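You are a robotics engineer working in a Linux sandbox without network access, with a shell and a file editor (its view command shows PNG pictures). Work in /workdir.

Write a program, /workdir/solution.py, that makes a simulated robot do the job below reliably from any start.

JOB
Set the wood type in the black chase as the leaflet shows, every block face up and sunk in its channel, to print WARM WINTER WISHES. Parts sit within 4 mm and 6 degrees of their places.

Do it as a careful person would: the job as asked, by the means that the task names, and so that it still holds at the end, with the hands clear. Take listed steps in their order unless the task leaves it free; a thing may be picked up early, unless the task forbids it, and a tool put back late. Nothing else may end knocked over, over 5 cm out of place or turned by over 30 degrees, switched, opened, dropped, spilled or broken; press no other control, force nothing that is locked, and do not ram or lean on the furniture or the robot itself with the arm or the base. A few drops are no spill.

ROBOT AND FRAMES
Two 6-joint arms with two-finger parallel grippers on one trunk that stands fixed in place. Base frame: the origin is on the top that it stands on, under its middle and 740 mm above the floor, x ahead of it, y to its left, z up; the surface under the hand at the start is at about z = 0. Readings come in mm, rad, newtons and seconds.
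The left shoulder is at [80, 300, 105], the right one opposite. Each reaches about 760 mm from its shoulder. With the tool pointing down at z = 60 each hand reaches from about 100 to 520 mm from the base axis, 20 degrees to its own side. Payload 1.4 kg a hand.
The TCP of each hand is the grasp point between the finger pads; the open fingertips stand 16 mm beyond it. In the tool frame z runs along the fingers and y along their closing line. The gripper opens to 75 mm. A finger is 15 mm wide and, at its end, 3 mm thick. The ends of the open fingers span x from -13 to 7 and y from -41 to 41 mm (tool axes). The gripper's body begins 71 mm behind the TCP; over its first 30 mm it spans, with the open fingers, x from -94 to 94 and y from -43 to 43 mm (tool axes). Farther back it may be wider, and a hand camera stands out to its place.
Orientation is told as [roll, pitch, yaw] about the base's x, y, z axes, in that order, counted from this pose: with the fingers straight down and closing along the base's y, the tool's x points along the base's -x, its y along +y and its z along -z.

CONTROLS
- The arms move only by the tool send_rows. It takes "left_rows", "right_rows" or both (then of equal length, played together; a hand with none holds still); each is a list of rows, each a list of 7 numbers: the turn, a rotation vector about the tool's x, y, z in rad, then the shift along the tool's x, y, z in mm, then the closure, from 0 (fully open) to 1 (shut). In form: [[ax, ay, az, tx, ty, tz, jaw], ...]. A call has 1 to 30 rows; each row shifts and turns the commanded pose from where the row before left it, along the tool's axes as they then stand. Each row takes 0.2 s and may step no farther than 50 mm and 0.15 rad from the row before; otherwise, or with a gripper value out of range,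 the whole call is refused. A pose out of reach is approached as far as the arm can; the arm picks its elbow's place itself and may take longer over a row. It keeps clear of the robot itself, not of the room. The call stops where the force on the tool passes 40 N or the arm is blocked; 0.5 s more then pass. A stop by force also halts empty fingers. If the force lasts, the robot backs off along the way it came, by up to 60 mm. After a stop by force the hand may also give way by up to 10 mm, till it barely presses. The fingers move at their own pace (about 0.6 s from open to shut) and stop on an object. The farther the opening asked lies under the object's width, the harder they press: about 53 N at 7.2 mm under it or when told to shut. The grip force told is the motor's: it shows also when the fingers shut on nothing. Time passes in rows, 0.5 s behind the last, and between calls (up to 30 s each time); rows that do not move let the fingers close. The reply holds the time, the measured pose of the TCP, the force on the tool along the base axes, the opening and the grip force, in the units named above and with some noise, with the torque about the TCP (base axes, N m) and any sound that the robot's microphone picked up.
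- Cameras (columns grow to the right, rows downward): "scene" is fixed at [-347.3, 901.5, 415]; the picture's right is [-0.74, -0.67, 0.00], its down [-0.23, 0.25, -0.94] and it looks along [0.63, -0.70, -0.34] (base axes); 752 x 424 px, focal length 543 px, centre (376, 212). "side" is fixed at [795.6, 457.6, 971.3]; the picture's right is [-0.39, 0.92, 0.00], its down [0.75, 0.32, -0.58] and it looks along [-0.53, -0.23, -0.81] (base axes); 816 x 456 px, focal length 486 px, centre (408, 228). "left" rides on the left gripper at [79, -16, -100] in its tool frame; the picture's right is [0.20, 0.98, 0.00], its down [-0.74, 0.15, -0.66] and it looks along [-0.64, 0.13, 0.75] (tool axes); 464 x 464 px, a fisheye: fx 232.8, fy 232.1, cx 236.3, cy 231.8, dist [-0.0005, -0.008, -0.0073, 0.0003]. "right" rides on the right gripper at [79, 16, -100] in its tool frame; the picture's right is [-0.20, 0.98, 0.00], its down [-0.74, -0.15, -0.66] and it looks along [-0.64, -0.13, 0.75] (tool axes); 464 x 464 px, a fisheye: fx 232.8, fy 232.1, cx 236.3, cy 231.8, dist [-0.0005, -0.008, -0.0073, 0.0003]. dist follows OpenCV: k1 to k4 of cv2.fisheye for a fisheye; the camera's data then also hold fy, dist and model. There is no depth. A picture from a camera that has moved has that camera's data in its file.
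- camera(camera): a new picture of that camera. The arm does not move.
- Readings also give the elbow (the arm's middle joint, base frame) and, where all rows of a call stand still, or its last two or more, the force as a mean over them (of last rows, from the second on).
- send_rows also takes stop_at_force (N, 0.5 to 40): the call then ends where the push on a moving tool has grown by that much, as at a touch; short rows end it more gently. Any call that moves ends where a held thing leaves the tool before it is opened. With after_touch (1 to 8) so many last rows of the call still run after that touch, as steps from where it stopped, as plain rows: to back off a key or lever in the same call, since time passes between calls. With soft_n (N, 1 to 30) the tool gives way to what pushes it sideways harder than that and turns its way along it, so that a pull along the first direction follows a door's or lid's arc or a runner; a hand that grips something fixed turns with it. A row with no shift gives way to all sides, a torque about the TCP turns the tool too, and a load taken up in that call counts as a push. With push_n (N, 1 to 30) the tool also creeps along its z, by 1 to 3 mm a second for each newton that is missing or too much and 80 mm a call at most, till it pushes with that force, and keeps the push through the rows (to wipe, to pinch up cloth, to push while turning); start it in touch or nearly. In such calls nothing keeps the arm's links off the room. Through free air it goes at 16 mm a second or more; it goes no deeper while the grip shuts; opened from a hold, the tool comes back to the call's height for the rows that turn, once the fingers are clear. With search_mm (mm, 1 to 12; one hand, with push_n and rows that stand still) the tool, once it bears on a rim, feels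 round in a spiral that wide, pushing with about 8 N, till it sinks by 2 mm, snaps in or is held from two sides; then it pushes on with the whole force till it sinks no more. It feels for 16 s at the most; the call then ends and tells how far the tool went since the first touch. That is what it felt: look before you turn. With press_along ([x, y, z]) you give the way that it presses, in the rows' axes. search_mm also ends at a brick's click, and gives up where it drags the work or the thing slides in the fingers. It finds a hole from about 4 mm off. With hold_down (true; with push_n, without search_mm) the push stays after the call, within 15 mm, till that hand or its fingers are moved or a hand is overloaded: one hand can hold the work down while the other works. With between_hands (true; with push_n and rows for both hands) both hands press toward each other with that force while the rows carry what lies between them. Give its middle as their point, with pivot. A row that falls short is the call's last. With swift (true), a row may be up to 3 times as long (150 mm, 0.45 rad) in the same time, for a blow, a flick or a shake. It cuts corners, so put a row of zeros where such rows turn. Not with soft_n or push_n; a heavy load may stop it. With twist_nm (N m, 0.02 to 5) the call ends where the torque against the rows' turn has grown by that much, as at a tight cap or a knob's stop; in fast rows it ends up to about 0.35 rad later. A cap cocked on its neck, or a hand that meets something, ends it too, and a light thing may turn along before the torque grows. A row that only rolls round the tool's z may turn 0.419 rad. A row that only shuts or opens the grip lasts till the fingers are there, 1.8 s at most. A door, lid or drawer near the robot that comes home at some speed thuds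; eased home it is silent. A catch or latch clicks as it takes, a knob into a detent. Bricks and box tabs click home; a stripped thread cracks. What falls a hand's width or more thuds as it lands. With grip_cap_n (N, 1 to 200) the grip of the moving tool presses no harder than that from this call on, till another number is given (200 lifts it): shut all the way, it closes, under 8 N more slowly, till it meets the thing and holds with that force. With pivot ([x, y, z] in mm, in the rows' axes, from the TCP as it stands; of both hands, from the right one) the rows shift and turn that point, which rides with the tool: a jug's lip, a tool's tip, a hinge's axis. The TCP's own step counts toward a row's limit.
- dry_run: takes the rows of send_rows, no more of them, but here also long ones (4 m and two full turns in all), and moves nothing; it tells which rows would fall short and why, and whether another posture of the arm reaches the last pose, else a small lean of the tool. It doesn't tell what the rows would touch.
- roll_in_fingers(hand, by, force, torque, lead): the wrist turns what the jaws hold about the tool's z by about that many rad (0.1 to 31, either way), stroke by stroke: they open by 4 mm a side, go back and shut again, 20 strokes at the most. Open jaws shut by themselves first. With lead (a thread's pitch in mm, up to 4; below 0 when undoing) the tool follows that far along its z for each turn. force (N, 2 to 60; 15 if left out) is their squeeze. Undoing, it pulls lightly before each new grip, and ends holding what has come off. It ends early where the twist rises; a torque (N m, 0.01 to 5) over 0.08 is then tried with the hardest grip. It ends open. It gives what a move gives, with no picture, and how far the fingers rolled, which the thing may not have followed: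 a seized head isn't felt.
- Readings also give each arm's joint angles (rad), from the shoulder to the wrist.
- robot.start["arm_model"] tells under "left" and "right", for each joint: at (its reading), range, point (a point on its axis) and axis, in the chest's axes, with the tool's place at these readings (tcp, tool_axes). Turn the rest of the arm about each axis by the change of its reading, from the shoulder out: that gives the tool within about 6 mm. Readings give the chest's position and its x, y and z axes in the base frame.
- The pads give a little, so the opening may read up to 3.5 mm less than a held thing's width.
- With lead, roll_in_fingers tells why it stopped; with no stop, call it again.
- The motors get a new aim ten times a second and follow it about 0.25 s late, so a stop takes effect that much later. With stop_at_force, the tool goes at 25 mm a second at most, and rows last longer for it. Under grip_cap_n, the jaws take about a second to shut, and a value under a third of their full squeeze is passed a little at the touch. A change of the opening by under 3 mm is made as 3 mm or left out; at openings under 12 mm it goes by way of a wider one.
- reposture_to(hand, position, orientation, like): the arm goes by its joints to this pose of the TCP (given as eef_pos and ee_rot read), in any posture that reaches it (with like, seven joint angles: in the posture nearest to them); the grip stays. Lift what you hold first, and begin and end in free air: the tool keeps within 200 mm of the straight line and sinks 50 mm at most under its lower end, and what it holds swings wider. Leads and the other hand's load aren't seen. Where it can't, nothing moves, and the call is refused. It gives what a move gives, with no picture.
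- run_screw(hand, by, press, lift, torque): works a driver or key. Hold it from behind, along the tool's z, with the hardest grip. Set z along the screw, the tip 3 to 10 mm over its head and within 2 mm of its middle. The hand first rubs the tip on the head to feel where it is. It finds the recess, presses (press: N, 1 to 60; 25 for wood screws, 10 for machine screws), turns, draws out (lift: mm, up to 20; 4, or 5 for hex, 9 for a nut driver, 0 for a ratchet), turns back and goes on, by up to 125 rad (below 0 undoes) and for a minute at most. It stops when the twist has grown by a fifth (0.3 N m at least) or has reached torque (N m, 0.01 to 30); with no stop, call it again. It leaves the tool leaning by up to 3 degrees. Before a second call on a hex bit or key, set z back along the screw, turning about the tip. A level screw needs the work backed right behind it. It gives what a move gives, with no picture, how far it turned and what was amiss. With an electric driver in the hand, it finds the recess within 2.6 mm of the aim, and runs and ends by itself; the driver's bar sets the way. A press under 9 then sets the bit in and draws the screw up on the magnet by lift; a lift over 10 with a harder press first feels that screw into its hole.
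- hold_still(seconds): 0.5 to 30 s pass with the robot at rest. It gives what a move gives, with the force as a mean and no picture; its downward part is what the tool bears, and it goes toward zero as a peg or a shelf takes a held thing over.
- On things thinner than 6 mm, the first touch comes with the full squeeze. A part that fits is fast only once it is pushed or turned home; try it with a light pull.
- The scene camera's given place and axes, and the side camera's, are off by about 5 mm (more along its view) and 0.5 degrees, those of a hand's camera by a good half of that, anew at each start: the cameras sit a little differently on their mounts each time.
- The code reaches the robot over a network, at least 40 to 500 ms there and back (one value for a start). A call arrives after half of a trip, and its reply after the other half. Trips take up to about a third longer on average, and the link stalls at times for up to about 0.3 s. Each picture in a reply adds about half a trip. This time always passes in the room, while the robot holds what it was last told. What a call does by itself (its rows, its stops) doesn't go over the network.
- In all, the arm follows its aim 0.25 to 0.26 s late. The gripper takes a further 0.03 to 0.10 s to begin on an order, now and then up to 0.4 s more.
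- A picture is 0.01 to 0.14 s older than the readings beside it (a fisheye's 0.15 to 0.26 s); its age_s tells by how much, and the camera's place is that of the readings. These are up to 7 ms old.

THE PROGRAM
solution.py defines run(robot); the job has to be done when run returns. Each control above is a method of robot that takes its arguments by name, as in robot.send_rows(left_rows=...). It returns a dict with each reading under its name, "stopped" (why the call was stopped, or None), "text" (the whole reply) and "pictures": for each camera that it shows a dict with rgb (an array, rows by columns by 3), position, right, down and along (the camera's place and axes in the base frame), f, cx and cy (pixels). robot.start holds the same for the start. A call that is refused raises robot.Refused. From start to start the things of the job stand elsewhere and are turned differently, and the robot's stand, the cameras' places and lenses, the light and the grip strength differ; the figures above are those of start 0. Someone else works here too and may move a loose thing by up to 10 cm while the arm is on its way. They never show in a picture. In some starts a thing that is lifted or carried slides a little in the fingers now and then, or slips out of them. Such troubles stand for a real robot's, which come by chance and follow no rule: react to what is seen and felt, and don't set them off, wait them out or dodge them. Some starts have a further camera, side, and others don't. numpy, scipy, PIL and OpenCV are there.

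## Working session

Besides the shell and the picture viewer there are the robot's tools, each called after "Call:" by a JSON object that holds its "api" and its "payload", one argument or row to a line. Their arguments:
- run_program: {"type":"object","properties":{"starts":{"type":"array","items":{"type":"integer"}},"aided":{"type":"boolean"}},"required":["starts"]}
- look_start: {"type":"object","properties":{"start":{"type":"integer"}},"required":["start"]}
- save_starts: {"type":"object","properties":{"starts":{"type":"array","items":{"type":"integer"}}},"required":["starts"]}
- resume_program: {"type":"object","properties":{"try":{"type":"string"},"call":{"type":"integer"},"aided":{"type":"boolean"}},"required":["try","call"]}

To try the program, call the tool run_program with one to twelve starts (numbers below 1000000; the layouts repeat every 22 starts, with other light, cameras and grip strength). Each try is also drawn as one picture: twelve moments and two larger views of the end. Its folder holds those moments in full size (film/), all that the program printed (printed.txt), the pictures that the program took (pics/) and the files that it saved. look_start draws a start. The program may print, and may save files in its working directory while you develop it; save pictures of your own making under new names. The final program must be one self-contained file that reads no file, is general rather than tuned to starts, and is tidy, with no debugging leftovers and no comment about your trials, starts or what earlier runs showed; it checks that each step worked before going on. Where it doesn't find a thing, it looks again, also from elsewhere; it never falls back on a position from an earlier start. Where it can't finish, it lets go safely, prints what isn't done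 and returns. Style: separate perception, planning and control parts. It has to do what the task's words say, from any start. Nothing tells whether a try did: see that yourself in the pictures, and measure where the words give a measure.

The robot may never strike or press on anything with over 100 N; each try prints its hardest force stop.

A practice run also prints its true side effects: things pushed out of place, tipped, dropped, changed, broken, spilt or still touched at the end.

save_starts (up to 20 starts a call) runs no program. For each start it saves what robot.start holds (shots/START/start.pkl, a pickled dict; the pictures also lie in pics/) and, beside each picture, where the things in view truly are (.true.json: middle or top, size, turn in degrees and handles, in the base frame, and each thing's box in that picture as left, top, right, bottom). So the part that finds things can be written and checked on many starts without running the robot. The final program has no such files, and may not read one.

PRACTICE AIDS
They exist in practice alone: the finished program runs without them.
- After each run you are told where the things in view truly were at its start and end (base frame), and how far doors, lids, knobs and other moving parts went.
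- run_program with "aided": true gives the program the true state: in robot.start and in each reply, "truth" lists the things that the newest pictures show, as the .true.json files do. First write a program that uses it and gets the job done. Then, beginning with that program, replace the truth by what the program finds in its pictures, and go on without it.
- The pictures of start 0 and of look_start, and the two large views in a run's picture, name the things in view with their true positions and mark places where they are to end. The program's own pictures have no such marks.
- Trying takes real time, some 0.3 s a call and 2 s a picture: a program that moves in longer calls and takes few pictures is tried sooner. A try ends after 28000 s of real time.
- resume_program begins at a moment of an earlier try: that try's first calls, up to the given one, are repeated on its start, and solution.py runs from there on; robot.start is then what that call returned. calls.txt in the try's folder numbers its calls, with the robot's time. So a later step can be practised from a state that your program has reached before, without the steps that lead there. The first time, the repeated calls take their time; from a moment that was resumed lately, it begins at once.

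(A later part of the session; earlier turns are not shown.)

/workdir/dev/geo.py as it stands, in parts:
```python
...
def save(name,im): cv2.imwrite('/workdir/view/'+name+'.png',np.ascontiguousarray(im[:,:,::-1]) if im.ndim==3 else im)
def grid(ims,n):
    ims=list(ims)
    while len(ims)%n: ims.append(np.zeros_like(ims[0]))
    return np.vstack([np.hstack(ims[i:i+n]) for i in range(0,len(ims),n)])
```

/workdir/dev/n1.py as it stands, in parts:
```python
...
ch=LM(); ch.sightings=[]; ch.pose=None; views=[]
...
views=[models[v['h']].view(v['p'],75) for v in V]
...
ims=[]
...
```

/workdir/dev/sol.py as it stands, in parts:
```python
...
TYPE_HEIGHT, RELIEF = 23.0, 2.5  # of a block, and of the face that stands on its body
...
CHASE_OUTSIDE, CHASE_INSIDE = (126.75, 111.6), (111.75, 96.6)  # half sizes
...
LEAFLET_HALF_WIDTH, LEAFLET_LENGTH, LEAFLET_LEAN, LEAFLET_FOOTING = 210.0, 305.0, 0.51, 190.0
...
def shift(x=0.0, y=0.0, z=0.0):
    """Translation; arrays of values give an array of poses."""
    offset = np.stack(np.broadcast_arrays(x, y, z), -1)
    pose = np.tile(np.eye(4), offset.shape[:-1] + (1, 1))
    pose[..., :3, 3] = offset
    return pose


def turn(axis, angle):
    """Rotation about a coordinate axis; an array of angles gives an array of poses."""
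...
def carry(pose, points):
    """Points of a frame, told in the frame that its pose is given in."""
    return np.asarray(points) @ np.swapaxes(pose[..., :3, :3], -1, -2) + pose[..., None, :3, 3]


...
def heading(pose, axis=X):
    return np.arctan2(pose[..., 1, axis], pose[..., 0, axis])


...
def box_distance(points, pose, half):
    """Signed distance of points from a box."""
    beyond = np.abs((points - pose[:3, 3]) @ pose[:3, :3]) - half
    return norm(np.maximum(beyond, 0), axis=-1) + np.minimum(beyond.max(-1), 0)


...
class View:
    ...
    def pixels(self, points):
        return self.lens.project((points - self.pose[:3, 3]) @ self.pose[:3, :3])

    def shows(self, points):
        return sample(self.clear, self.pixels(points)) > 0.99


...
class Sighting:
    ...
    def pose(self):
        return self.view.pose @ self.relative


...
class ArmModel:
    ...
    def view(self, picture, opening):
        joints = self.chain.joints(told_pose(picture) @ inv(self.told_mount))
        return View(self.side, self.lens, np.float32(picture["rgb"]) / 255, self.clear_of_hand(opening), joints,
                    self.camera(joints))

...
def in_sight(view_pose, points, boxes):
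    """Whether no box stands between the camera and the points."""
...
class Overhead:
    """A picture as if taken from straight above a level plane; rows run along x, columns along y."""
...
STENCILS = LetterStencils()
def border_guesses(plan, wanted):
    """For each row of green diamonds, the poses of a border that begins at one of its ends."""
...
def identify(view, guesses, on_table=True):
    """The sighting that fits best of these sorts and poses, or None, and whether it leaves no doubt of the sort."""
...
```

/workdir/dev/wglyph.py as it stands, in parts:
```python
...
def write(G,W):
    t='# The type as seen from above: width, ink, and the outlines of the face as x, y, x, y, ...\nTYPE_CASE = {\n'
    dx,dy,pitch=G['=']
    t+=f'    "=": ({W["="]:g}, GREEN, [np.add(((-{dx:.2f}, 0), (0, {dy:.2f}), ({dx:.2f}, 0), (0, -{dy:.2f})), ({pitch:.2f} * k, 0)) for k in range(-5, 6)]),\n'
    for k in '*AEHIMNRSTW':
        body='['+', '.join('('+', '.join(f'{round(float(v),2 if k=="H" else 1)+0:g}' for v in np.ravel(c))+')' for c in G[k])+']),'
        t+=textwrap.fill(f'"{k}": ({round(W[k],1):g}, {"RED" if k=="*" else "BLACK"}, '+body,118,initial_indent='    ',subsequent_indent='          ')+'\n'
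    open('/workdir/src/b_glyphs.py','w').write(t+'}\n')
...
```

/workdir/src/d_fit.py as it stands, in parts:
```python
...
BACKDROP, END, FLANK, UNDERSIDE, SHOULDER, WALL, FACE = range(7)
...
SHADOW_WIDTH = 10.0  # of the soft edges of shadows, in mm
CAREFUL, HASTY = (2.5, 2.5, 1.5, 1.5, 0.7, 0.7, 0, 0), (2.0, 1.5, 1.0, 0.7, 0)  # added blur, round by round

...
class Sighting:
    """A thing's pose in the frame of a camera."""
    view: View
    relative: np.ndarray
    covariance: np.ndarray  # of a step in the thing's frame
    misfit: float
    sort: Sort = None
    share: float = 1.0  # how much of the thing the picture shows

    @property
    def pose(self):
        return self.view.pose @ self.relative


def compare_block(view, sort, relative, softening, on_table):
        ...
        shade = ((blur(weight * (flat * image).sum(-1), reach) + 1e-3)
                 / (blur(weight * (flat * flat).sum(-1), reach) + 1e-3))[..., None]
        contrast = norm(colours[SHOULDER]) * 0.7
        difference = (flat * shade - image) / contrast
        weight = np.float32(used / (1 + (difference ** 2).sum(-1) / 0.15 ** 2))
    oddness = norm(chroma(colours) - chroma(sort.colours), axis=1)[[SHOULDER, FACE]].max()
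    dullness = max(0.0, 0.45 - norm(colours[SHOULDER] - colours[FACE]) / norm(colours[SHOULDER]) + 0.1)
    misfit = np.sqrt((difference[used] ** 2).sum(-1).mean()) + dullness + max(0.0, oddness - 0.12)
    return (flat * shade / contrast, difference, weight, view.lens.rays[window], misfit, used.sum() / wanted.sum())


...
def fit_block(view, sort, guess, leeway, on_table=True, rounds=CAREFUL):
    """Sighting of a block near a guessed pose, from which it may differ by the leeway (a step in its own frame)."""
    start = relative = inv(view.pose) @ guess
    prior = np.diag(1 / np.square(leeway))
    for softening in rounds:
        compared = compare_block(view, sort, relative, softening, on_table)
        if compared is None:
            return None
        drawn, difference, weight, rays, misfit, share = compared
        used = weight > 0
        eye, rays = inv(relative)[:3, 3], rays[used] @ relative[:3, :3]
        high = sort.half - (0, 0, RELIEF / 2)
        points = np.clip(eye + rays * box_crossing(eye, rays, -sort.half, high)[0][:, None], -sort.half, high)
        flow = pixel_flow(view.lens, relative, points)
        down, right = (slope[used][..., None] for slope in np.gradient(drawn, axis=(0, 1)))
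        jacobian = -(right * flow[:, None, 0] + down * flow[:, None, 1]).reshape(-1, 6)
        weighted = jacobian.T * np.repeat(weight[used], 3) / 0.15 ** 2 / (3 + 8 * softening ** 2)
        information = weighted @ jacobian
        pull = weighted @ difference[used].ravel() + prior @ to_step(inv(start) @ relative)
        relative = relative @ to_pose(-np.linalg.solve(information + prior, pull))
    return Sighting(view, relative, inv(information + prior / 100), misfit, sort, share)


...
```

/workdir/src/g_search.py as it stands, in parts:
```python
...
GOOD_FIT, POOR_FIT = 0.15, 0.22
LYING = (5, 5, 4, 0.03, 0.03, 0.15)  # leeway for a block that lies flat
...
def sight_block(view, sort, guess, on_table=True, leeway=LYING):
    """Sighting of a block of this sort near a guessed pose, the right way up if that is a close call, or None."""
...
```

```bash
cd /workdir; cat src/f_calib.py src/g_search.py; cat dev/n1.py dev/n2.py dev/build.py
```

```text
# ---- What the readings mean: each arm's errors, found from the things that its camera sees ----

class ArmModel:
    """Where a hand and its camera truly are for given joint readings."""

    BASE, OFFSETS, MOUNT = slice(0, 6), slice(6, 12), slice(12, 18)
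    LEEWAY = np.r_[(6.0,) * 3, (0.015,) * 3, (0.015,) * 3, (0.04,) * 3, (2.0, 2.0, 4.0), (0.005,) * 3]

    def __init__(self, side, picture, tool):
        self.side = side
        self.chain = Chain(1 if side == "left" else -1)
        self.lens = Lens(picture)
        self.told_mount = inv(tool) @ told_pose(picture)
        self.fingers = None  # their sighting
        self.set_errors(np.zeros(len(self.LEEWAY)))

    def set_errors(self, errors):
        self.errors = errors
        self.base = shift(*self.chain.root) @ to_pose(errors[self.BASE]) @ shift(*-self.chain.root)
        self.offsets = errors[self.OFFSETS]
        self.mount = self.told_mount @ to_pose(errors[self.MOUNT])

    def tool(self, joints):
        return self.base @ self.chain.tool(joints + self.offsets)

    def camera(self, joints):
        return self.tool(joints) @ self.mount

    def joints(self, tool):
        return self.chain.joints(inv(self.base) @ tool) - self.offsets

    def twists(self, joints):
        return adjoint(self.base) @ self.chain.twists(joints + self.offsets)

    def error_twists(self, joints):
        """Per error (columns), the step of the base frame that it gives the camera."""
        return np.hstack([adjoint(self.base @ shift(*self.chain.root)), self.twists(joints),
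                          adjoint(self.camera(joints))])

    def view(self, picture, opening):
        joints = self.chain.joints(told_pose(picture) @ inv(self.told_mount))
        return View(self.side, self.lens, np.float32(picture["rgb"]) / 255, self.clear_of_hand(opening), joints,
                    self.camera(joints))

    def clear_of_hand(self, opening):
        """1 for the pixels that neither the hand nor the lens's rim hides."""
        rays = self.lens.rays @ self.mount[:3, :3].T
        hidden = np.uint8((self.lens.rays[..., Z] < 0.495) | (-rays[..., X] > 1.55 * rays[..., Z]))
        for finger in finger_points(FINGER_BACK + FINGER_HEEL + FINGER_REST, opening):
            outline = self.lens.project(carry(inv(self.mount), finger))
            cv2.fillConvexPoly(hidden, cv2.convexHull(np.int32(outline.round())), 1)
        rim = 5 if self.fingers else 15
        return np.float32(1 - cv2.dilate(hidden, cv2.getStructuringElement(cv2.MORPH_ELLIPSE, (rim, rim))))


def told_pose(picture):
    pose = shift(*picture["position"])
    pose[:3, :3] = Rotation.from_matrix(np.transpose([picture[axis] for axis in ("right", "down", "along")])).as_matrix()
    return pose


def calibrate(models, landmarks):
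    """Adjust the arms' errors and the places of things that lie flat till they agree with all sightings."""
    count = len(ArmModel.LEEWAY)
    span = {side: slice(i * count, (i + 1) * count) for i, side in enumerate(models)}
    first = count * len(models)
    prior = np.r_[np.tile(ArmModel.LEEWAY, len(models)), np.tile((1e3, 1e3, 10), len(landmarks))] ** -2.0
    for tolerance in (1e4, 300, 30, 15, 15):
        errors = np.concatenate([model.errors for model in models.values()] + [np.zeros(3 * len(landmarks))])
        information, pull = np.diag(prior), prior * errors
        equations = []
        for side, model in models.items():
            if model.fingers:
                jacobian = np.zeros((6, len(prior)))
                jacobian[:, span[side]][:, model.MOUNT] = -adjoint(model.mount)
                equations.append((jacobian, to_step(inv(model.mount @ model.fingers.relative)), model.fingers.covariance))
        for i, landmark in enumerate(landmarks):
            inward = adjoint(inv(landmark.pose))
            for sighting in landmark.sightings:
                model, joints = models[sighting.view.side], sighting.view.joints
                twists = inward @ model.error_twists(joints)
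                jacobian = np.zeros((6, len(prior)))
                jacobian[:, span[model.side]] = -twists
                jacobian[:, first + 3 * i:first + 3 * i + 3] = np.eye(6)[:, [0, 1, 5]]
                play = twists[:, model.OFFSETS] * 0.002
                noise = 5 * sighting.covariance + play @ play.T + np.diag([0.05] * 3 + [0] * 3)
                equations.append((jacobian, to_step(inv(model.camera(joints) @ sighting.relative) @ landmark.pose), noise))
        for jacobian, error, noise in equations:
            weight = inv(noise)
            weight /= 1 + error @ weight @ error / tolerance
            information += jacobian.T @ weight @ jacobian
            pull += jacobian.T @ weight @ error
        step = -np.linalg.solve(information, pull)
        for side, model in models.items():
            model.set_errors(model.errors + step[span[side]])
        for landmark, (x, y, angle) in zip(landmarks, step[first:].reshape(-1, 3)):
            landmark.pose = landmark.pose @ shift(x, y) @ turn(Z, angle)


# ---- Searching a picture for the chase, the leaflet and blocks ----

def in_sight(view_pose, points, boxes):
    """Whether no box stands between the camera and the points."""
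    free = np.ones(points.shape[:-1], bool)
    for pose, half in boxes:
        local = (points - pose[:3, 3]) @ pose[:3, :3]
        enter, leave = box_crossing(local, (inv(pose) @ view_pose)[:3, 3] - local, -half, half)
        free &= (enter > leave) | (leave < 0) | (enter > 1)
    return free


class Overhead:
    """A picture as if taken from straight above a level plane; rows run along x, columns along y."""

    def __init__(self, view, height, pitch, radius, boxes=()):
        self.view, self.height, self.pitch = view, height, pitch
        steps = np.arange(-radius, radius, pitch)
        self.points = np.stack(np.broadcast_arrays(view.pose[0, 3] + steps[:, None], view.pose[1, 3] + steps, height), -1)
        pixels = view.pixels(self.points)
        self.known = (sample(view.clear, pixels) > 0.99) & (np.hypot(steps[:, None], steps) < radius)
        self.known[self.known] = in_sight(view.pose, self.points[self.known], boxes)
        self.image = sample(blur(view.image, 0.6), pixels) + 0.02
        self.bare = np.zeros_like(self.known)
        self.contrast = np.zeros_like(self.image)
        hue = chroma(self.image)
        grey = self.known & (norm(hue - chroma(np.array(TABLE_GREY)), axis=-1) < 0.06)
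        if grey.sum() > 100:
            table = np.median(self.image[grey], axis=0)
            light = self.image.sum(-1) / table.sum()
            self.bare = self.known & (norm(hue - chroma(table), axis=-1) < 0.035) & (light > 0.55) & (light < 1.45)
            weight = np.float32(self.bare)
            light = (blur(weight * light, 20 / pitch) + 0.02) / (blur(weight, 20 / pitch) + 0.02)
            self.contrast = contrast_to(table * light[..., None], self.image) * self.known[..., None]

    def stencil(self, radius):
        """Offsets, in the plane, of the cells of a square template."""
        cells = int(radius / self.pitch)
        return np.stack(np.meshgrid(*[np.arange(-cells, cells + 1) * self.pitch] * 2, indexing="ij"), -1)


def contrast_to(ground, colours):
    """How much brighter, yellower and redder than the ground colours are."""
    return np.float32((np.divide(colours, ground) - 1) @ np.array([[0.33, 0, 1], [0.33, 1.5, -1], [0.33, -1.5, 0]]))


def search_chase(view):
    """The best sighting of the chase anywhere in a picture, or None."""
    plan = Overhead(view, CHASE_TOP, 3, 480)
    warm, red = np.clip(plan.contrast[..., 1] / 0.5, 0, 1), np.clip(plan.contrast[..., 2] / 0.4 - 1, 0, 1)
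    warm = np.float32((warm - 0.3) * plan.known)
    guesses = []
    for angle in np.radians(np.arange(-24, 25, 3)):
        x, y = np.moveaxis(plan.stencil(160) @ turn(Z, angle)[:2, :2], -1, 0)
        inside = (np.abs(x) < CHASE_OUTSIDE[X]) & (np.abs(y) < CHASE_OUTSIDE[Y])
        rails = sum((np.abs(x) > low) & (np.abs(x) < high) for low, high in RAILS) * (np.abs(y) < CHASE_INSIDE[Y])
        mark = (x > RED_MARK[0]) & (x < RED_MARK[1]) & (np.abs(y) < RED_MARK[2])
        score = (cv2.filter2D(warm, -1, np.float32(rails - 0.3 * inside), borderType=cv2.BORDER_CONSTANT)
                 + cv2.filter2D(red, -1, np.float32(3 * mark), borderType=cv2.BORDER_CONSTANT))
        guesses.append((score.max(), angle, plan.points.reshape(-1, 3)[score.argmax()]))
    _, angle, place = max(guesses, key=lambda guess: guess[0])
    spacing = RAILS[1][0] - RAILS[0][0]
    found = [sight_chase(view, shift(*place) @ turn(Z, angle) @ shift(k * spacing), reaches=(14, 12, 9, 6, 4, 3))
             for k in (-1, 0, 1)]
    return min((sighting for sighting in found if sighting and sighting.share > 0.4 and sighting.misfit < 0.15),
               key=lambda sighting: sighting.misfit, default=None)


def search_leaflet(views, chase):
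    """The pose of the leaflet behind the chase, from the white margin at its foot and sides, or None."""
    sheet, rim = turn(Y, LEAFLET_LEAN), 4
    across, up = np.linspace(-0.95, 0.95, 24) * LEAFLET_HALF_WIDTH, np.linspace(6, 110, 12)
    inner = [carry(sheet, [(0, y, rim) for y in across] + [(0, s * (LEAFLET_HALF_WIDTH - rim), z) for s in (1, -1) for z in up])]
    outer = [[(-rim, y, 0) for y in across], carry(sheet, [(0, s * (LEAFLET_HALF_WIDTH + rim), z) for s in (1, -1) for z in up])]
    points = np.vstack(inner + outer)
    whiteness = [np.float32(np.log(view.image.min(-1) + 0.02)) for view in views]
    best = np.array([CHASE_OUTSIDE[X] + 45, 0, 0])
    for reach in ((45, 80, 0.15), (8, 12, 0.03)):
        trials = best + np.stack(np.meshgrid(*[np.linspace(-r, r, 19) for r in reach]), -1).reshape(-1, 3)
        poses = levelled(chase, 0) @ shift(trials[:, 0], trials[:, 1]) @ turn(Z, trials[:, 2])
        placed = carry(poses, points).reshape(len(trials), 2, -1, 3)
        step, count = 0, 0
        for view, white in zip(views, whiteness):
            pixels = view.pixels(placed)
            seen = sample(view.clear, pixels).min(1) > 0.99
            step = step + seen * np.clip(-np.diff(sample(white, pixels), axis=1)[:, 0] / 0.3, -1, 1)
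            count = count + seen
        score = (step / (count + 0.5)).mean(1)
        best = trials[score.argmax()]
    return poses[score.argmax()] if score.max() > 0.4 else None


class LetterStencils:
    """The faces of the letters and the star at all headings, as contrast to the table."""

    PITCH, RADIUS = 2.0, 28

    def __init__(self):
        self.kinds, stencils = [], []
        fine = 4
        side = (2 * int(self.RADIUS / self.PITCH) + 1) * fine
        for sort in (sort for sort in SORTS.values() if not sort.is_border):
            pale, ink = contrast_to(TABLE_GREY, sort.colours[[SHOULDER, FACE]]) * 0.8
            for angle in np.radians(np.arange(0, 180 if sort.name in EITHER_WAY_UP + NEARLY_EITHER_WAY_UP else 360, 12)):
                stencil = np.zeros((side, side, 3), np.float32)
                for outlines, colour in (([sort.corners[:4, :2]], pale), (sort.outlines, ink)):
                    cells = [outline @ turn(Z, angle)[:2, :2].T * fine / self.PITCH + (side - 1) / 2 for outline in outlines]
                    cv2.fillPoly(stencil, [np.int32(8 * cell[:, ::-1]) for cell in cells], colour.tolist(), shift=3)
                stencils.append(blur(cv2.resize(stencil, None, fx=1 / fine, fy=1 / fine, interpolation=cv2.INTER_AREA), 0.6))
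                self.kinds.append((sort, angle))
        self.size = side // fine
        self.stencils = np.reshape(stencils, (len(stencils), -1))

    def guesses(self, plan, wanted):
        """For each place that looks like a block, the likeliest sorts and poses."""
        woody = blur(np.float32(plan.contrast[..., 1] > 0.15), 6 / plan.pitch) > 0.2
        rows, columns = np.nonzero(woody & wanted & plan.known)
        flank = np.clip((plan.contrast[..., 1:2] - 0.5 * plan.contrast[..., :1] - 0.3) / 0.2, 0, 1)
        padded = np.pad(plan.contrast * (1 - flank), [(self.size // 2,) * 2] * 2 + [(0, 0)])
        patches = np.lib.stride_tricks.sliding_window_view(padded, (self.size, self.size, 3))[:, :, 0]
        score = np.zeros((len(rows), len(self.kinds)), np.float32)
        for start in range(0, len(rows), 2000):
            part = slice(start, start + 2000)
            flat = patches[rows[part], columns[part]].reshape(-1, self.stencils.shape[1])
            score[part] = 2 * flat @ self.stencils.T - (self.stencils ** 2).sum(1)
        places, best, groups = plan.points[rows, columns], score.max(1, initial=0), []
        while best.max(initial=0) > 4 and len(groups) < 30:
            distance = norm(places - places[best.argmax()], axis=1)
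            near, group = np.flatnonzero(distance < 9), []
            for kind in np.argsort(-score[near].max(0))[:40]:
                sort, angle = self.kinds[kind]
                if len(group) < 5 and all(sort is not other or np.cos(angle - heading(pose)) < 0.8 for other, pose in group):
                    x, y, _ = places[near[score[near, kind].argmax()]]
                    group.append((sort, shift(x, y, plan.height + 1 - TYPE_HEIGHT / 2) @ turn(Z, angle)))
            groups.append(group)
            best[distance < 26] = 0
        return groups


STENCILS = LetterStencils()


def border_guesses(plan, wanted):
    """For each row of green diamonds, the poses of a border that begins at one of its ends."""
    green = (plan.contrast[..., 2] < -0.22) & (plan.contrast[..., 0] < 0.15) & wanted
    count, labels = cv2.connectedComponents(cv2.dilate(np.uint8(green), np.ones((5, 5))))
    border, groups = SORTS["="], []
    for label in range(1, count):
        points = plan.points[(labels == label) & green][:, :2]
        if len(points) < 30:
            continue
        middle = points.mean(0)
        along = np.linalg.svd(points - middle, full_matrices=False)[2][0]
        low, high = np.percentile((points - middle) @ along, (0.5, 99.5))
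        reach = border.half[X] - 4
        if 35 < high - low < border.width + 20:
            groups.append([(border, shift(*middle + along * centre, plan.height + 1 - TYPE_HEIGHT / 2)
                            @ turn(Z, np.arctan2(along[1], along[0]))) for centre in (low + reach, high - reach)])
    return groups


GOOD_FIT, POOR_FIT = 0.15, 0.22
LYING = (5, 5, 4, 0.03, 0.03, 0.15)  # leeway for a block that lies flat


def identify(view, guesses, on_table=True):
    """The sighting that fits best of these sorts and poses, or None, and whether it leaves no doubt of the sort."""
    found = [fit_block(view, sort, pose, LYING, on_table, HASTY) for sort, pose in guesses]
    found = sorted((sighting for sighting in found if sighting), key=lambda sighting: sighting.misfit)
    if not found or found[0].misfit > 1.5 * POOR_FIT:
        return None, False
    best = sight_block(view, found[0].sort, found[0].pose, on_table)
    if best is None:
        return None, False
    rivals = [other.misfit for other in found if other.sort is not best.sort]
    return best, best.misfit < GOOD_FIT and best.share > 0.7 and min(rivals, default=1) > 1.3 * best.misfit


def sight_block(view, sort, guess, on_table=True, leeway=LYING):
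    """Sighting of a block of this sort near a guessed pose, the right way up if that is a close call, or None."""
    found = fit_block(view, sort, guess, leeway, on_table)
    if found and sort.name in NEARLY_EITHER_WAY_UP:
        other = fit_block(view, sort, found.pose @ turn(Z, np.pi), leeway, on_table, (0.7, 0, 0))
        found = other if other and other.misfit < found.misfit else found
    return found if found and found.misfit < POOR_FIT and found.share > 0.4 else None

import geo,pickle,time
from sol import *
np.set_printoptions(linewidth=200,suppress=True,precision=2)
st=geo.start(12); V,_=pickle.load(open('views12.pkl','rb'))
def read_pose(rd,h):
    T=shift(*rd[h+'_eef_pos']); T[:3,:3]=Rotation.from_euler('xyz',rd[h+'_ee_rot']).as_matrix()@np.diag([-1,1,-1]); return T
models={h:ArmModel(h,st['pictures'][h],read_pose(st,h)) for h in('left','right')}
class LM: pass
ch=LM(); ch.sightings=[]; ch.pose=None; views=[]
for h in models:
    vs=[v for v in V if v['h']==h and v['run']=='005']; vs=sorted(vs,key=lambda v:-v['T'][2,3])[:8]
    for v in vs:
        w=models[h].view(v['p'],75); t=time.time(); s=search_chase(w); views.append(w)
        print(h,w.pose[:3,3].round(),s and (round(s.misfit,2),round(s.share,2),s.pose[:3,3].round()),round(time.time()-t,2))
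        if s:
            if ch.pose is None: ch.pose=levelled(s.pose,CHASE_TOP)
            ch.sightings.append(s)
    models[h].fingers=sight_fingers([w for w in views if w.side==h],models[h].told_mount); print(models[h].fingers.misfit,to_step(inv(models[h].told_mount)@inv(models[h].fingers.relative)))
calibrate(models,[ch]); print(ch.pose[:3,3],[m.errors for m in models.values()])
views=[models[v['h']].view(v['p'],75) for v in V]
t=time.time(); L=search_leaflet(views[:5]+views[50:55],ch.pose); print('leaflet',L is not None and to_step(inv(ch.pose)@L),time.time()-t)
tr=geo.truth(12)
ims=[]
for w in sorted(views,key=lambda w:-w.pose[2,3])[:24:4]:
    t=time.time(); plan=Overhead(w,TYPE_HEIGHT-1,2,340); want=box_distance(plan.points,ch.pose,np.r_[CHASE_OUTSIDE,50])>0
    G=STENCILS.guesses(plan,want)+border_guesses(plan,want); t1=time.time()-t; im=(w.image*255).astype(np.uint8).copy(); im[w.clear<1]//=2
    for g in G:
        s,sure=identify(w,g); uv=np.int32(w.pixels(g[0][1][:3,3]))
        cv2.putText(im,f'{s.sort.name}{"!" if sure else "?"}{s.misfit*100:.0f}' if s else 'x',uv+[8,-8],0,.45,(255,255,0),1)
    print(len(G),round(t1,2),round(time.time()-t,2)); ims.append(im[:380])
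geo.save('a',cv2.resize(geo.grid(ims,3),None,fx=1.25,fy=1.25))
exec(open('n1.py').read().split("tr=geo.truth")[0].replace("print(","(lambda *a:0)("))
obs,B=pickle.load(open('obs12.pkl','rb'))
sheet=(L@turn(Y,LEAFLET_LEAN)@shift(z=150),np.array([5,215,155]))
Rz=shift(331.78,26.18)@turn(Z,heading(ch.pose))@shift(-335,-20)
rows=[]
for w in views[::2]:
    plan=Overhead(w,TYPE_HEIGHT-1,2,1.15*(w.pose[2,3]-22),[sheet]); want=box_distance(plan.points,ch.pose,np.r_[CHASE_OUTSIDE,50])>8
    for g in STENCILS.guesses(plan,want)+border_guesses(plan,want):
        s,sure=identify(w,g)
        if s:
            P=inv(Rz)@s.pose; d=[np.hypot(P[0,3]-b[1],P[1,3]-b[2]) for b in B]; b=B[np.argmin(d)]; v=w.pose[:3,3]-s.pose[:3,3]
            rows.append((s.sort.name,b[0],sure,round(min(d)),round(s.misfit,3),round(np.degrees(np.arccos(v[2]/norm(v)))),round(norm(v)),round(s.share,2),[x[0].name for x in g]))
ok=[r for r in rows if r[0]==r[1] and r[3]<8]
print(len(rows),len(ok),sum(r[2] for r in ok),np.percentile([r[4] for r in ok],[10,50,90,99]))
for r in rows:
    if r not in ok: print(r[0],r[1],*r[2:8],''.join(r[8]),end=' | ')
import glob,sys
txt=''.join(open(f).read() for f in sorted(glob.glob('/workdir/src/*.py')))
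open('/workdir/dev/sol.py','w').write(txt)
```

View /workdir/start0/pics/000_side.png

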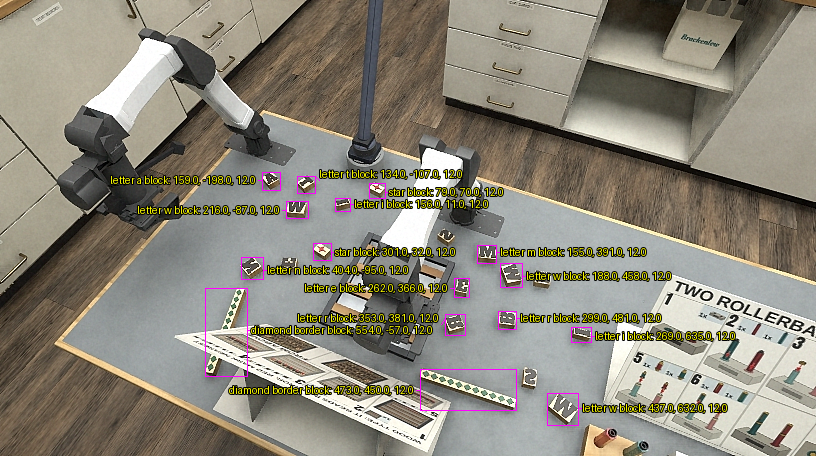

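```bash
cd /workdir; cat solution.py; cat dev/explib.py; cat dev/geo.py; ls runs/008_start4 runs/008_start4/pics | head -30; cat shots/12/pics/000_scene.true.json | head -c 1500
```

```text
import numpy as np
from scipy.spatial.transform import Rotation as Rot
SIDE={'left':1,'right':-1}
UPPER,FORE,BEND,WRIST,HAND,CRANK=264.0,252.2,0.2402,74.1,166.1,44.0
def Rx(a): c,s=np.cos(a),np.sin(a); return np.array([[1,0,0],[0,c,-s],[0,s,c]])
def Ry(a): c,s=np.cos(a),np.sin(a); return np.array([[c,0,s],[0,1,0],[-s,0,c]])
def Rz(a): c,s=np.cos(a),np.sin(a); return np.array([[c,-s,0],[s,c,0],[0,0,1]])
def phys(h,q):
    s=SIDE[h]; return np.array([-s*q[0],q[1],q[3],q[4],s*(q[5]-np.pi/2),-s*q[6]])
def fk(h,a):
    s=SIDE[h]; R=Rz(a[0]); p=np.array([60,300.*s,105])+R@[20,0,0]
    p=p+R@Ry(a[1])@[0,0,UPPER]+R@Ry(a[1]+a[2]-BEND)@[0,0,FORE]
    R=R@Ry(a[1]+a[2]+a[3]); p=p+R@[0,0,WRIST]
    R=R@Rx(-a[4])@Rz(a[5]); p=p+R@[CRANK,0,HAND]
    T=np.eye(4); T[:3,:3]=R; T[:3,3]=p; return T
LO=np.array([-2.58,-1.536,0.035,-1.536,-1.536,-2.059]); HI=np.array([2.58,2.059,3.054,1.536,1.536,2.059])
def ik(h,T):
    s=SIDE[h]; R=T[:3,:3]; W=T[:3,3]-R@[CRANK,0,HAND]-[60,300.*s,105]
    az=np.arctan2(W[1],W[0]); M=Rz(-az)@R
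    a4=np.arcsin(np.clip(M[1,2],-1,1)); pitch=np.arctan2(M[0,2],M[2,2])%(2*np.pi)
    N=Rx(a4)@Ry(-pitch)@M; a5=np.arctan2(N[1,0],N[0,0])
    r=np.hypot(W[0],W[1])-20-WRIST*np.sin(pitch); z=W[2]-WRIST*np.cos(pitch)
    c=(r*r+z*z-UPPER**2-FORE**2)/(2*UPPER*FORE)
    if abs(c)>1: return None
    e=np.arccos(c); a1=np.arctan2(r,z)-np.arctan2(FORE*np.sin(e),UPPER+FORE*c)
    return np.array([az,a1,e+BEND,pitch-a1-e-BEND,a4,a5])
import numpy as np, pickle, time
from scipy.spatial.transform import Rotation as Rot
R0=np.diag([-1.,1,-1])
def rot_of(rpy): return Rot.from_euler('xyz',rpy).as_matrix()@R0
def rpy_of(R): return Rot.from_matrix(R@R0).as_euler('xyz')
LOG=[]
_F=open('out.txt','w')
def out(*a): print(*a,file=_F,flush=True)
class A:
    def __init__(s,robot,h):
        s.r=robot; s.h=h; s.rd=robot.start; s.p=np.array(s.rd[h+'_eef_pos']); s.R=rot_of(s.rd[h+'_ee_rot']); s.jaw=0.; s.last=None
    def note(s,rd,tag):
        s.rd=rd; h=s.h
        if h+'_eef_pos' in rd: s.last={k:v for k,v in rd.items() if k not in('pictures','truth','text')}
        LOG.append(dict(tag=tag,hand=h,last=s.last,cmd_p=s.p.copy(),cmd_R=s.R.copy(),rd={k:v for k,v in rd.items() if k!='pictures'},pics={k:v for k,v in rd.get('pictures',{}).items()}))
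        if h+'_eef_pos' in rd:
            e=np.array(rd[h+'_eef_pos'])-s.p; er=Rot.from_matrix(rot_of(rd[h+'_ee_rot'])@s.R.T).as_rotvec()
            out(tag,'t',rd.get('time_s'),'cmd',s.p.round(1),'err',e.round(1),np.degrees(er).round(2),'F',rd[h+'_force'],'w',rd[h+'_gripper_width'],rd[h+'_gripper_force'],'q',rd[h+'_joint angles'],rd['stopped'],list(rd.get('pictures',{})))
    def repo(s,p,rpy,**k):
        rd=s.r.reposture_to(hand=s.h,position=list(map(float,p)),orientation=list(map(float,rpy)),**k)
        s.p=np.array(p,float); s.R=rot_of(rpy); s.note(rd,'repo'); return rd
    def rows(s,p,R,step=30,rs=0.12,jaw=None,still=0):
        if jaw is not None: s.jaw=jaw
        p=np.array(p,float); rv=Rot.from_matrix(s.R.T@R).as_rotvec()
        n=int(max(1,np.ceil(np.linalg.norm(p-s.p)/step),np.ceil(np.linalg.norm(rv)/rs)))
        d=(p-s.p)/n; out=[]
        for i in range(n):
            out.append([*map(float,rv/n),*map(float,s.R.T@d),s.jaw]); s.R=s.R@Rot.from_rotvec(rv/n).as_matrix(); s.p=s.p+d
        return out+[[0,0,0,0,0,0,s.jaw]]*still
    def go(s,p,rpy,step=30,jaw=None,still=0,tag='go',**k):
        rows=s.rows(p,rot_of(rpy),step=step,jaw=jaw,still=still)
        for i in range(0,len(rows),30):
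            rd=s.r.send_rows(**{s.h+'_rows':rows[i:i+30]},**k)
        s.note(rd,tag); return rd
    def pic(s,tag='pic',cam=None):
        rd=s.r.camera(camera=cam or s.h); s.note(rd,tag); return rd
def dump(): pickle.dump(LOG,open('log.pkl','wb'))
def Tof(p,R): T=np.eye(4);T[:3,:3]=R;T[:3,3]=p; return T
def okT(h,T):
    a=ik(h,T)
    return a is not None and (a>LO+0.05).all() and (a<HI-0.05).all()
def jgo(a,T1,still=3,tag='go',jaw=None,zmin=None):
    h=a.h; q0,q1=ik(h,Tof(a.p,a.R)),ik(h,T1); rows=[]; z0=a.p[2]
    if jaw is not None: a.jaw=jaw
    m=int(np.abs(q1-q0).max()/0.3)+1
    for k in range(1,m+1):
        T=fk(h,q0+(q1-q0)*k/m); T[2,3]=z0+(T1[2,3]-z0)*k/m
        if zmin and k<m: T[2,3]=max(T[2,3],zmin)
        rows+=a.rows(T[:3,3],T[:3,:3],step=40,rs=0.14)
    rows+=[[0]*6+[a.jaw]]*still
    for i in range(0,len(rows),30): rd=a.r.send_rows(**{h+'_rows':rows[i:i+30]})
    a.note(rd,tag); return rd
def qread(a): return ik(a.h,Tof(a.last[a.h+'_eef_pos'],rot_of(a.last[a.h+'_ee_rot'])))
def run(robot):
    a=A(robot,'left'); rng=np.random.default_rng(1); D=[]
    try:
        T=Tof([320,120,80],rot_of([0,0,-1.57])); jgo(a,T); q0=ik('left',T)
        a.repo(T[:3,3],[0,0,-1.57])
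        def move(q,n,tag,still=0):
            qa=ik('left',Tof(a.p,a.R)); rows=[]
            for k in range(1,n+1):
                T=fk('left',qa+(q-qa)*k/n); rows+=a.rows(T[:3,3],T[:3,:3],step=50,rs=0.15)
            rows+=[[0]*7]*still
            a.note(robot.send_rows(left_rows=rows),tag); D.append((tag,q.copy(),qread(a),np.array(a.last['left_joint angles'])))
        for s in(1,-1):
            for k in range(24): move(q0+s*np.array([1,1,-1,1,1,1])*0.002*(k+1)+(0 if s>0 else np.array([1,1,-1,1,1,1])*0.048),1,'stair')
        for n in(1,3,8):
            for k in range(16):
                q=q0+rng.uniform(-1,1,6)*0.04; move(q,n,'rand%d'%n)
                if k%4==0: move(q,3,'wait')
        a.repo(T[:3,3],[0,0,-1.57])
    finally: pickle.dump(D,open('fr.pkl','wb'))
import numpy as np, pickle, time
from scipy.spatial.transform import Rotation as Rot
R0=np.diag([-1.,1,-1])
def rot_of(rpy): return Rot.from_euler('xyz',rpy).as_matrix()@R0
def rpy_of(R): return Rot.from_matrix(R@R0).as_euler('xyz')
LOG=[]
_F=open('out.txt','w')
def out(*a): print(*a,file=_F,flush=True)
class A:
    def __init__(s,robot,h):
        s.r=robot; s.h=h; s.rd=robot.start; s.p=np.array(s.rd[h+'_eef_pos']); s.R=rot_of(s.rd[h+'_ee_rot']); s.jaw=0.; s.last=None
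    def note(s,rd,tag):
        s.rd=rd; h=s.h
        if h+'_eef_pos' in rd: s.last={k:v for k,v in rd.items() if k not in('pictures','truth','text')}
        LOG.append(dict(tag=tag,hand=h,last=s.last,cmd_p=s.p.copy(),cmd_R=s.R.copy(),rd={k:v for k,v in rd.items() if k!='pictures'},pics={k:v for k,v in rd.get('pictures',{}).items()}))
        if h+'_eef_pos' in rd:
            e=np.array(rd[h+'_eef_pos'])-s.p; er=Rot.from_matrix(rot_of(rd[h+'_ee_rot'])@s.R.T).as_rotvec()
            out(tag,'t',rd.get('time_s'),'cmd',s.p.round(1),'err',e.round(1),np.degrees(er).round(2),'F',rd[h+'_force'],'w',rd[h+'_gripper_width'],rd[h+'_gripper_force'],'q',rd[h+'_joint angles'],rd['stopped'],list(rd.get('pictures',{})))
    def repo(s,p,rpy,**k):
        rd=s.r.reposture_to(hand=s.h,position=list(map(float,p)),orientation=list(map(float,rpy)),**k)
        s.p=np.array(p,float); s.R=rot_of(rpy); s.note(rd,'repo'); return rd
    def rows(s,p,R,step=30,rs=0.12,jaw=None,still=0):
        if jaw is not None: s.jaw=jaw
        p=np.array(p,float); rv=Rot.from_matrix(s.R.T@R).as_rotvec()
        n=int(max(1,np.ceil(np.linalg.norm(p-s.p)/step),np.ceil(np.linalg.norm(rv)/rs)))
        d=(p-s.p)/n; out=[]
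        for i in range(n):
            out.append([*map(float,rv/n),*map(float,s.R.T@d),s.jaw]); s.R=s.R@Rot.from_rotvec(rv/n).as_matrix(); s.p=s.p+d
        return out+[[0,0,0,0,0,0,s.jaw]]*still
    def go(s,p,rpy,step=30,jaw=None,still=0,tag='go',**k):
        rows=s.rows(p,rot_of(rpy),step=step,jaw=jaw,still=still)
        for i in range(0,len(rows),30):
            rd=s.r.send_rows(**{s.h+'_rows':rows[i:i+30]},**k)
        s.note(rd,tag); return rd
    def pic(s,tag='pic',cam=None):
        rd=s.r.camera(camera=cam or s.h); s.note(rd,tag); return rd
def dump(): pickle.dump(LOG,open('log.pkl','wb'))
def Tof(p,R): T=np.eye(4);T[:3,:3]=R;T[:3,3]=p; return T
def okT(h,T):
    a=ik(h,T)
    return a is not None and (a>LO+0.05).all() and (a<HI-0.05).all()
def jgo(a,T1,still=3,tag='go',jaw=None,zmin=None):
    h=a.h; q0,q1=ik(h,Tof(a.p,a.R)),ik(h,T1); rows=[]; z0=a.p[2]
    if jaw is not None: a.jaw=jaw
    m=int(np.abs(q1-q0).max()/0.3)+1
    for k in range(1,m+1):
        T=fk(h,q0+(q1-q0)*k/m); T[2,3]=z0+(T1[2,3]-z0)*k/m
        if zmin and k<m: T[2,3]=max(T[2,3],zmin)
        rows+=a.rows(T[:3,3],T[:3,:3],step=40,rs=0.14)
    rows+=[[0]*6+[a.jaw]]*still
    for i in range(0,len(rows),30): rd=a.r.send_rows(**{h+'_rows':rows[i:i+30]})
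    a.note(rd,tag); return rd
def qread(a): return ik(a.h,Tof(a.last[a.h+'_eef_pos'],rot_of(a.last[a.h+'_ee_rot'])))
import numpy as np, cv2, json, pickle, glob
from scipy.spatial.transform import Rotation as Rot
def load_pic(path):
    d=json.load(open(path[:-4]+'.json'))
    d={k:(np.array(v) if isinstance(v,list) else v) for k,v in d.items()}
    d['rgb']=cv2.imread(path)[:,:,::-1].copy()
    return d
def cam_T(p):
    T=np.eye(4); R=np.array([p['right'],p['down'],p['along']]).T
    u,_,vt=np.linalg.svd(R); T[:3,:3]=u@vt; T[:3,3]=p['position']; return T
def proj_c(p,Pc):
    x,y,z=Pc[...,0],Pc[...,1],Pc[...,2]
    if p.get('model')=='fisheye':
        r=np.hypot(x,y)+1e-9; th=np.arctan2(r,z); k=p['dist']; t2=th*th
        d=th*(1+t2*(k[0]+t2*(k[1]+t2*(k[2]+t2*k[3]))))/r
        return np.stack([p['f']*x*d+p['cx'],p['fy']*y*d+p['cy']],-1)
    z=np.maximum(z,1e-3)
    return np.stack([p['f']*x/z+p['cx'],p['f']*y/z+p['cy']],-1)
def proj(p,P,T=None):
    T=cam_T(p) if T is None else T
    return proj_c(p,(np.asarray(P,float)-T[:3,3])@T[:3,:3])
def ray_c(p,uv):
    uv=np.asarray(uv,float)
    if p.get('model')=='fisheye':
        x=(uv[...,0]-p['cx'])/p['f']; y=(uv[...,1]-p['cy'])/p['fy']; d=np.hypot(x,y)+1e-9; th=d.copy(); k=p['dist']
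        for _ in range(6):
            t2=th*th; th=d/(1+t2*(k[0]+t2*(k[1]+t2*(k[2]+t2*k[3]))))
        s=np.sin(th)/d
        return np.stack([x*s,y*s,np.cos(th)],-1)
    x=(uv[...,0]-p['cx'])/p['f']; y=(uv[...,1]-p['cy'])/p['f']
    return np.stack([x,y,np.ones_like(x)],-1)
def back(p,uv,z,T=None):
    T=cam_T(p) if T is None else T
    d=ray_c(p,uv)@T[:3,:3].T
    return T[:3,3]+d*((z-T[2,3])/d[...,2])[...,None]
def ortho(p,x0,x1,y0,y1,z,res=1.0,T=None,interp=cv2.INTER_CUBIC):
    # picture: up = +x, left = +y
    xs=np.arange(x1,x0,-res); ys=np.arange(y1,y0,-res)
    P=np.stack(np.broadcast_arrays(xs[:,None],ys[None,:],z),-1)
    uv=proj(p,P,T).astype(np.float32)
    return cv2.remap(p['rgb'],uv[...,0],uv[...,1],interp)
def start(s): return pickle.load(open(f'/workdir/shots/{s}/start.pkl','rb'))
def truth(s):
    th={}
    for f in sorted(glob.glob(f'/workdir/shots/{s}/pics/*.true.json')):
        for t in json.load(open(f))['things']: th[(t['name'],tuple(t['centre']))]=t
    return list(th.values())
def save(name,im): cv2.imwrite('/workdir/view/'+name+'.png',np.ascontiguousarray(im[:,:,::-1]) if im.ndim==3 else im)
def grid(ims,n):
    ims=list(ims)
    while len(ims)%n: ims.append(np.zeros_like(ims[0]))
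    return np.vstack([np.hstack(ims[i:i+n]) for i in range(0,len(ims),n)])
runs/008_start4:
calls.txt
film
film.png
fr.pkl
out.txt
pics
printed.txt
solution.py

runs/008_start4/pics:
000_left.json
000_left.png
000_right.json
000_right.png
000_scene.json
000_scene.png
000_side.json
000_side.png
{"time_s": 0.0, "things": [{"name": "diamond border block", "centre": [438.0, 278.0, 12.0], "size": [190.0, 17.0, 23.0], "yaw": -90.0, "tilt": 0, "foot_top_z": [0.0, 23.0], "box": [212, 263, 319, 319]}, {"name": "diamond border block", "centre": [523.0, -298.0, 12.0], "size": [190.0, 17.0, 23.0], "yaw": 139.0, "tilt": 0, "foot_top_z": [0.0, 23.0], "box": [449, 170, 470, 208]}, {"name": "star block", "centre": [444.0, -405.0, 12.0], "size": [22.0, 34.0, 23.0], "yaw": -120.0, "tilt": 0, "foot_top_z": [0.0, 23.0], "box": [506, 179, 522, 193]}, {"name": "letter w block", "centre": [297.0, -332.0, 12.0], "size": [44.0, 34.0, 23.0], "yaw": 1.0, "tilt": 0, "foot_top_z": [0.0, 23.0], "box": [539, 202, 567, 222]}, {"name": "letter a block", "centre": [229.0, -202.0, 12.0], "size": [30.0, 34.0, 23.0], "yaw": -134.0, "tilt": 0, "foot_top_z": [0.0, 23.0], "box": [537, 231, 559, 250]}, {"name": "letter r block", "centre": [609.0, 291.0, 12.0], "size": [29.0, 34.0, 23.0], "yaw": 86.0, "tilt": 0, "foot_top_z": [0.0, 23.0], "box": [197, 245, 222, 267]}, {"name": "letter m block", "centre": [169.0, 40.0, 12.0], "size": [41.0, 34.0, 23.0], "yaw": -86.0, "tilt": 0, "foot_top_z": [0.0, 23.0], "box": [479, 284, 513, 314]}, {"name": "star block", "centre": [100.0, -68.0, 12.0], "size": [22.0, 34.0, 23.0], "yaw": 110.0, "tilt": 0, "foot_top_z": [0.0, 23.0], "box": [561, 281, 587, 303]}, {"name": "letter w block", "centre": [372.0, 424.0, 12.0], "size": [44.0, 34.0, 23.0], "yaw": 36.0, "tilt": 0, "f
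```

```bash
cd /workdir; python3 - <<'E'
import re
p='src/d_fit.py'; s=open(p).read()
s=s.replace('''    share: float = 1.0  # how much of the thing the picture shows

''','''    share: float = 1.0  # how much of the thing the picture shows
    explained: float = 0.0  # how much less of the picture's square error is left with the thing than without it
    left: float = 0.0  # that error with the thing

''')
s=s.replace('''    return (flat * shade / contrast, difference, weight, view.lens.rays[window], misfit, used.sum() / wanted.sum())
''','''    left, without = (((drawn * shade - image)[used] ** 2).sum() for drawn in (flat, colours[BACKDROP]))
    quality = dict(misfit=misfit, share=used.sum() / wanted.sum(), explained=without - left, left=left)
    return flat * shade / contrast, difference, weight, view.lens.rays[window], quality
''')
s=s.replace("drawn, difference, weight, rays, misfit, share = compared","drawn, difference, weight, rays, quality = compared")
s=s.replace("return Sighting(view, relative, inv(information + prior / 100), misfit, sort, share)","return Sighting(view, relative, inv(information + prior / 100), sort=sort, **quality)")
s=s.replace("CAREFUL, HASTY = (2.5, 2.5, 1.5, 1.5, 0.7, 0.7, 0, 0), (2.0, 1.5, 1.0, 0.7, 0)  # added blur, round by round","CAREFUL = (2.5, 2.5, 1.5, 1.5, 0.7, 0.7, 0, 0)  # added blur, round by round")
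open(p,'w').write(s)
p='src/g_search.py'; s=open(p).read()
old=s[s.index("            near, group = np.flatnonzero(distance < 9), []"):s.index("            groups.append(group)\n            best")]
new='''            near, group = np.flatnonzero(distance < 12), []
            for kind in np.argsort(-score[near].max(0)):
                sort, angle = self.kinds[kind]
                tried = [heading(pose) for other, pose in group if other is sort]
                if len(tried) < 2 and all(np.cos(angle - other) < 0.8 for other in tried):
                    x, y, _ = places[near[score[near, kind].argmax()]]
                    group.append((sort, shift(x, y, plan.height + 1 - TYPE_HEIGHT / 2) @ turn(Z, angle)))
'''
s=s.replace(old,new)
old=s[s.index("    found = [fit_block(view, sort, pose, LYING, on_table, HASTY)"):s.index("def sight_block")]
new='''    found = []
    for rounds, keep in (((2.0, 1.5, 1.0), 6), ((1.0, 0.7, 0), 6)):
        found = [fit_block(view, sort, pose, LYING, on_table, rounds) for sort, pose in guesses]
        found = sorted((sighting for sighting in found if sighting), key=lambda sighting: -sighting.explained)[:keep]
        guesses = [(sighting.sort, sighting.pose) for sighting in found]
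    if not found or found[0].misfit > 1.5 * POOR_FIT:
        return None, False
    best = sight_block(view, found[0].sort, found[0].pose, on_table)
    if best is None:
        return None, False
    rival = max((other.explained for other in found if other.sort is not best.sort), default=0)
    return best, best.misfit < GOOD_FIT and best.share > 0.7 and best.explained - rival > 0.7 * best.left


'''
s=s.replace(old,new)
open(p,'w').write(s)
E
cd dev; python3 build.py; sed -i "s/,\[x\[0\].name for x in g\]))/,''))/" n2.py; time python3 n2.py
```

```text
97 75 64 [0.07 0.08 0.15 0.2 ]
M E False 21 0.165 41 289 1.0  | S S True 11 0.061 47 304 1.0  | E E True 9 0.078 33 233 1.0  | I M False 13 0.127 44 244 1.0  | M E False 17 0.198 42 287 0.93  | E E True 9 0.071 44 301 0.95  | S S True 14 0.08 24 200 1.0  | S S True 10 0.089 25 154 1.0  | S S True 11 0.087 41 231 0.98  | M E False 9 0.129 44 261 0.67  | E E True 9 0.085 43 297 1.0  | S S True 11 0.073 42 266 1.0  | E E True 9 0.089 23 218 0.9  | S S True 13 0.069 47 230 1.0  | = = False 68 0.127 49 208 0.66  | E E True 8 0.085 34 165 1.0  | E E True 9 0.14 11 134 1.0  | S S True 8 0.071 40 182 1.0  | S S True 8 0.078 41 186 1.0  | E E True 10 0.133 12 142 1.0  | E E True 9 0.115 29 150 1.0  | S S True 14 0.126 14 131 1.0  | 
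real	1m32.557s
user	1m38.244s
sys	0m1.036s
```

```bash
cd /workdir/dev; cat > n3.py <<'E'
exec(open('n1.py').read().split("tr=geo.truth")[0].replace("print(","(lambda *a:0)("))
obs,B=pickle.load(open('obs12.pkl','rb'))
sheet=(L@turn(Y,LEAFLET_LEAN)@shift(z=150),np.array([5,215,155]))
Rz=shift(331.78,26.18)@turn(Z,heading(ch.pose))@shift(-335,-20)
rows=[];ims=[];t=time.time()
for w in views[::3]:
    plan=Overhead(w,TYPE_HEIGHT-1,2,1.15*(w.pose[2,3]-22),[sheet]); want=box_distance(plan.points,ch.pose,np.r_[CHASE_OUTSIDE,50])>8
    G=STENCILS.guesses(plan,want)+border_guesses(plan,want); res=[identify(w,g) for g in G]
    for b in B:
        if b[0]=='=': continue
        P=carry(Rz,[[b[1],b[2],22]])[0]; v=w.pose[:3,3]-P
        if not w.shows(P+np.array([[20,20,0],[-20,20,0],[20,-20,0],[-20,-20,0]])).all() or np.hypot(*v[:2])>1.15*v[2]-20 or not in_sight(w.pose,P[None],[sheet])[0]: continue
        d=[norm(g[0][1][:2,3]-P[:2]) for g in G]
        if not d or min(d)>25: r='nogroup'
        else:
            s,sure=res[np.argmin(d)]; r='none' if s is None else ('ok' if s.sort.name==b[0] else 'wrong')+('!' if sure else '?')
        rows.append(r)
        if r[:2]!='ok':
            uv=np.int32(w.pixels(P)); c=cv2.resize(np.pad(w.image,((40,40),(40,40),(0,0)))[uv[1]:uv[1]+80,uv[0]:uv[0]+80],None,fx=2,fy=2); c=(c*255).astype(np.uint8)
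            cv2.putText(c,f'{b[0]} {r} {np.degrees(np.arccos(v[2]/norm(v))):.0f}',(2,12),0,.45,(255,255,0),1); ims.append(c)
print(Counter(rows),time.time()-t)
if ims: geo.save('a',geo.grid(ims[:32],8))
E
python3 n3.py
```

```text
Counter({'ok!': 33, 'none': 15, 'nogroup': 6, 'ok?': 1}) 52.48811626434326
```

View /workdir/view/a.png

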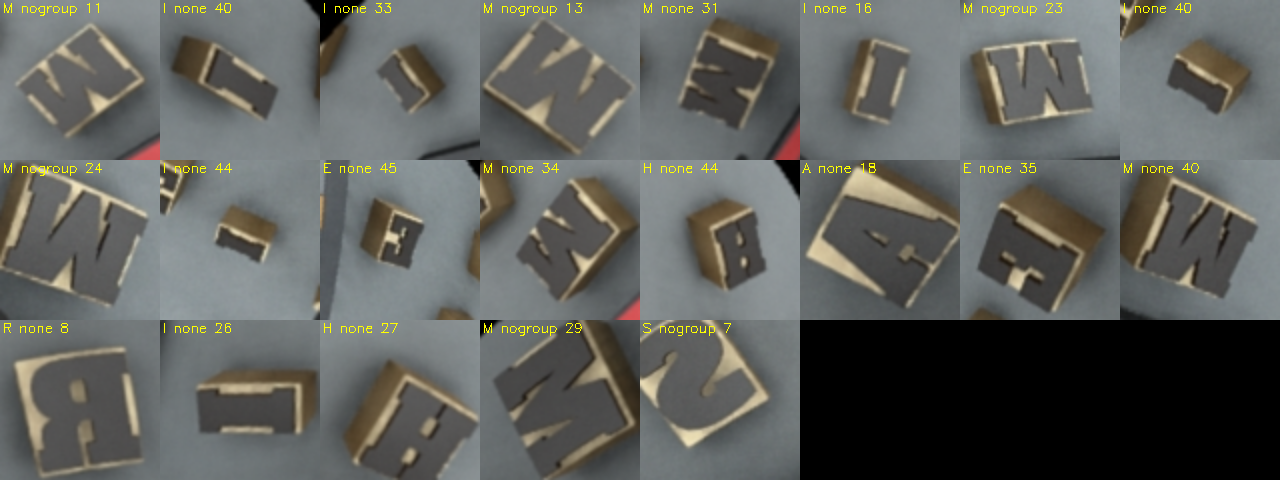

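```bash
cd /workdir/dev; cat > n4.py <<'E'
exec(open('n1.py').read().split("tr=geo.truth")[0].replace("print(","(lambda *a:0)("))
ims=[]
for w in (views[0],views[12]):
    plan=Overhead(w,TYPE_HEIGHT-1,2,300)
    c=plan.contrast; flank=np.clip((c[...,1:2]-0.5*c[...,:1]-0.3)/0.2,0,1)
    ims+=[np.clip(plan.image,0,1),np.repeat(plan.bare[...,None],3,2)*1.,np.clip(0.5+c*0.7,0,1),np.repeat(flank,3,2)]
geo.save('a',(geo.grid(ims,4)*255).astype(np.uint8))
E
python3 n4.py
```

```text
(no output)
```

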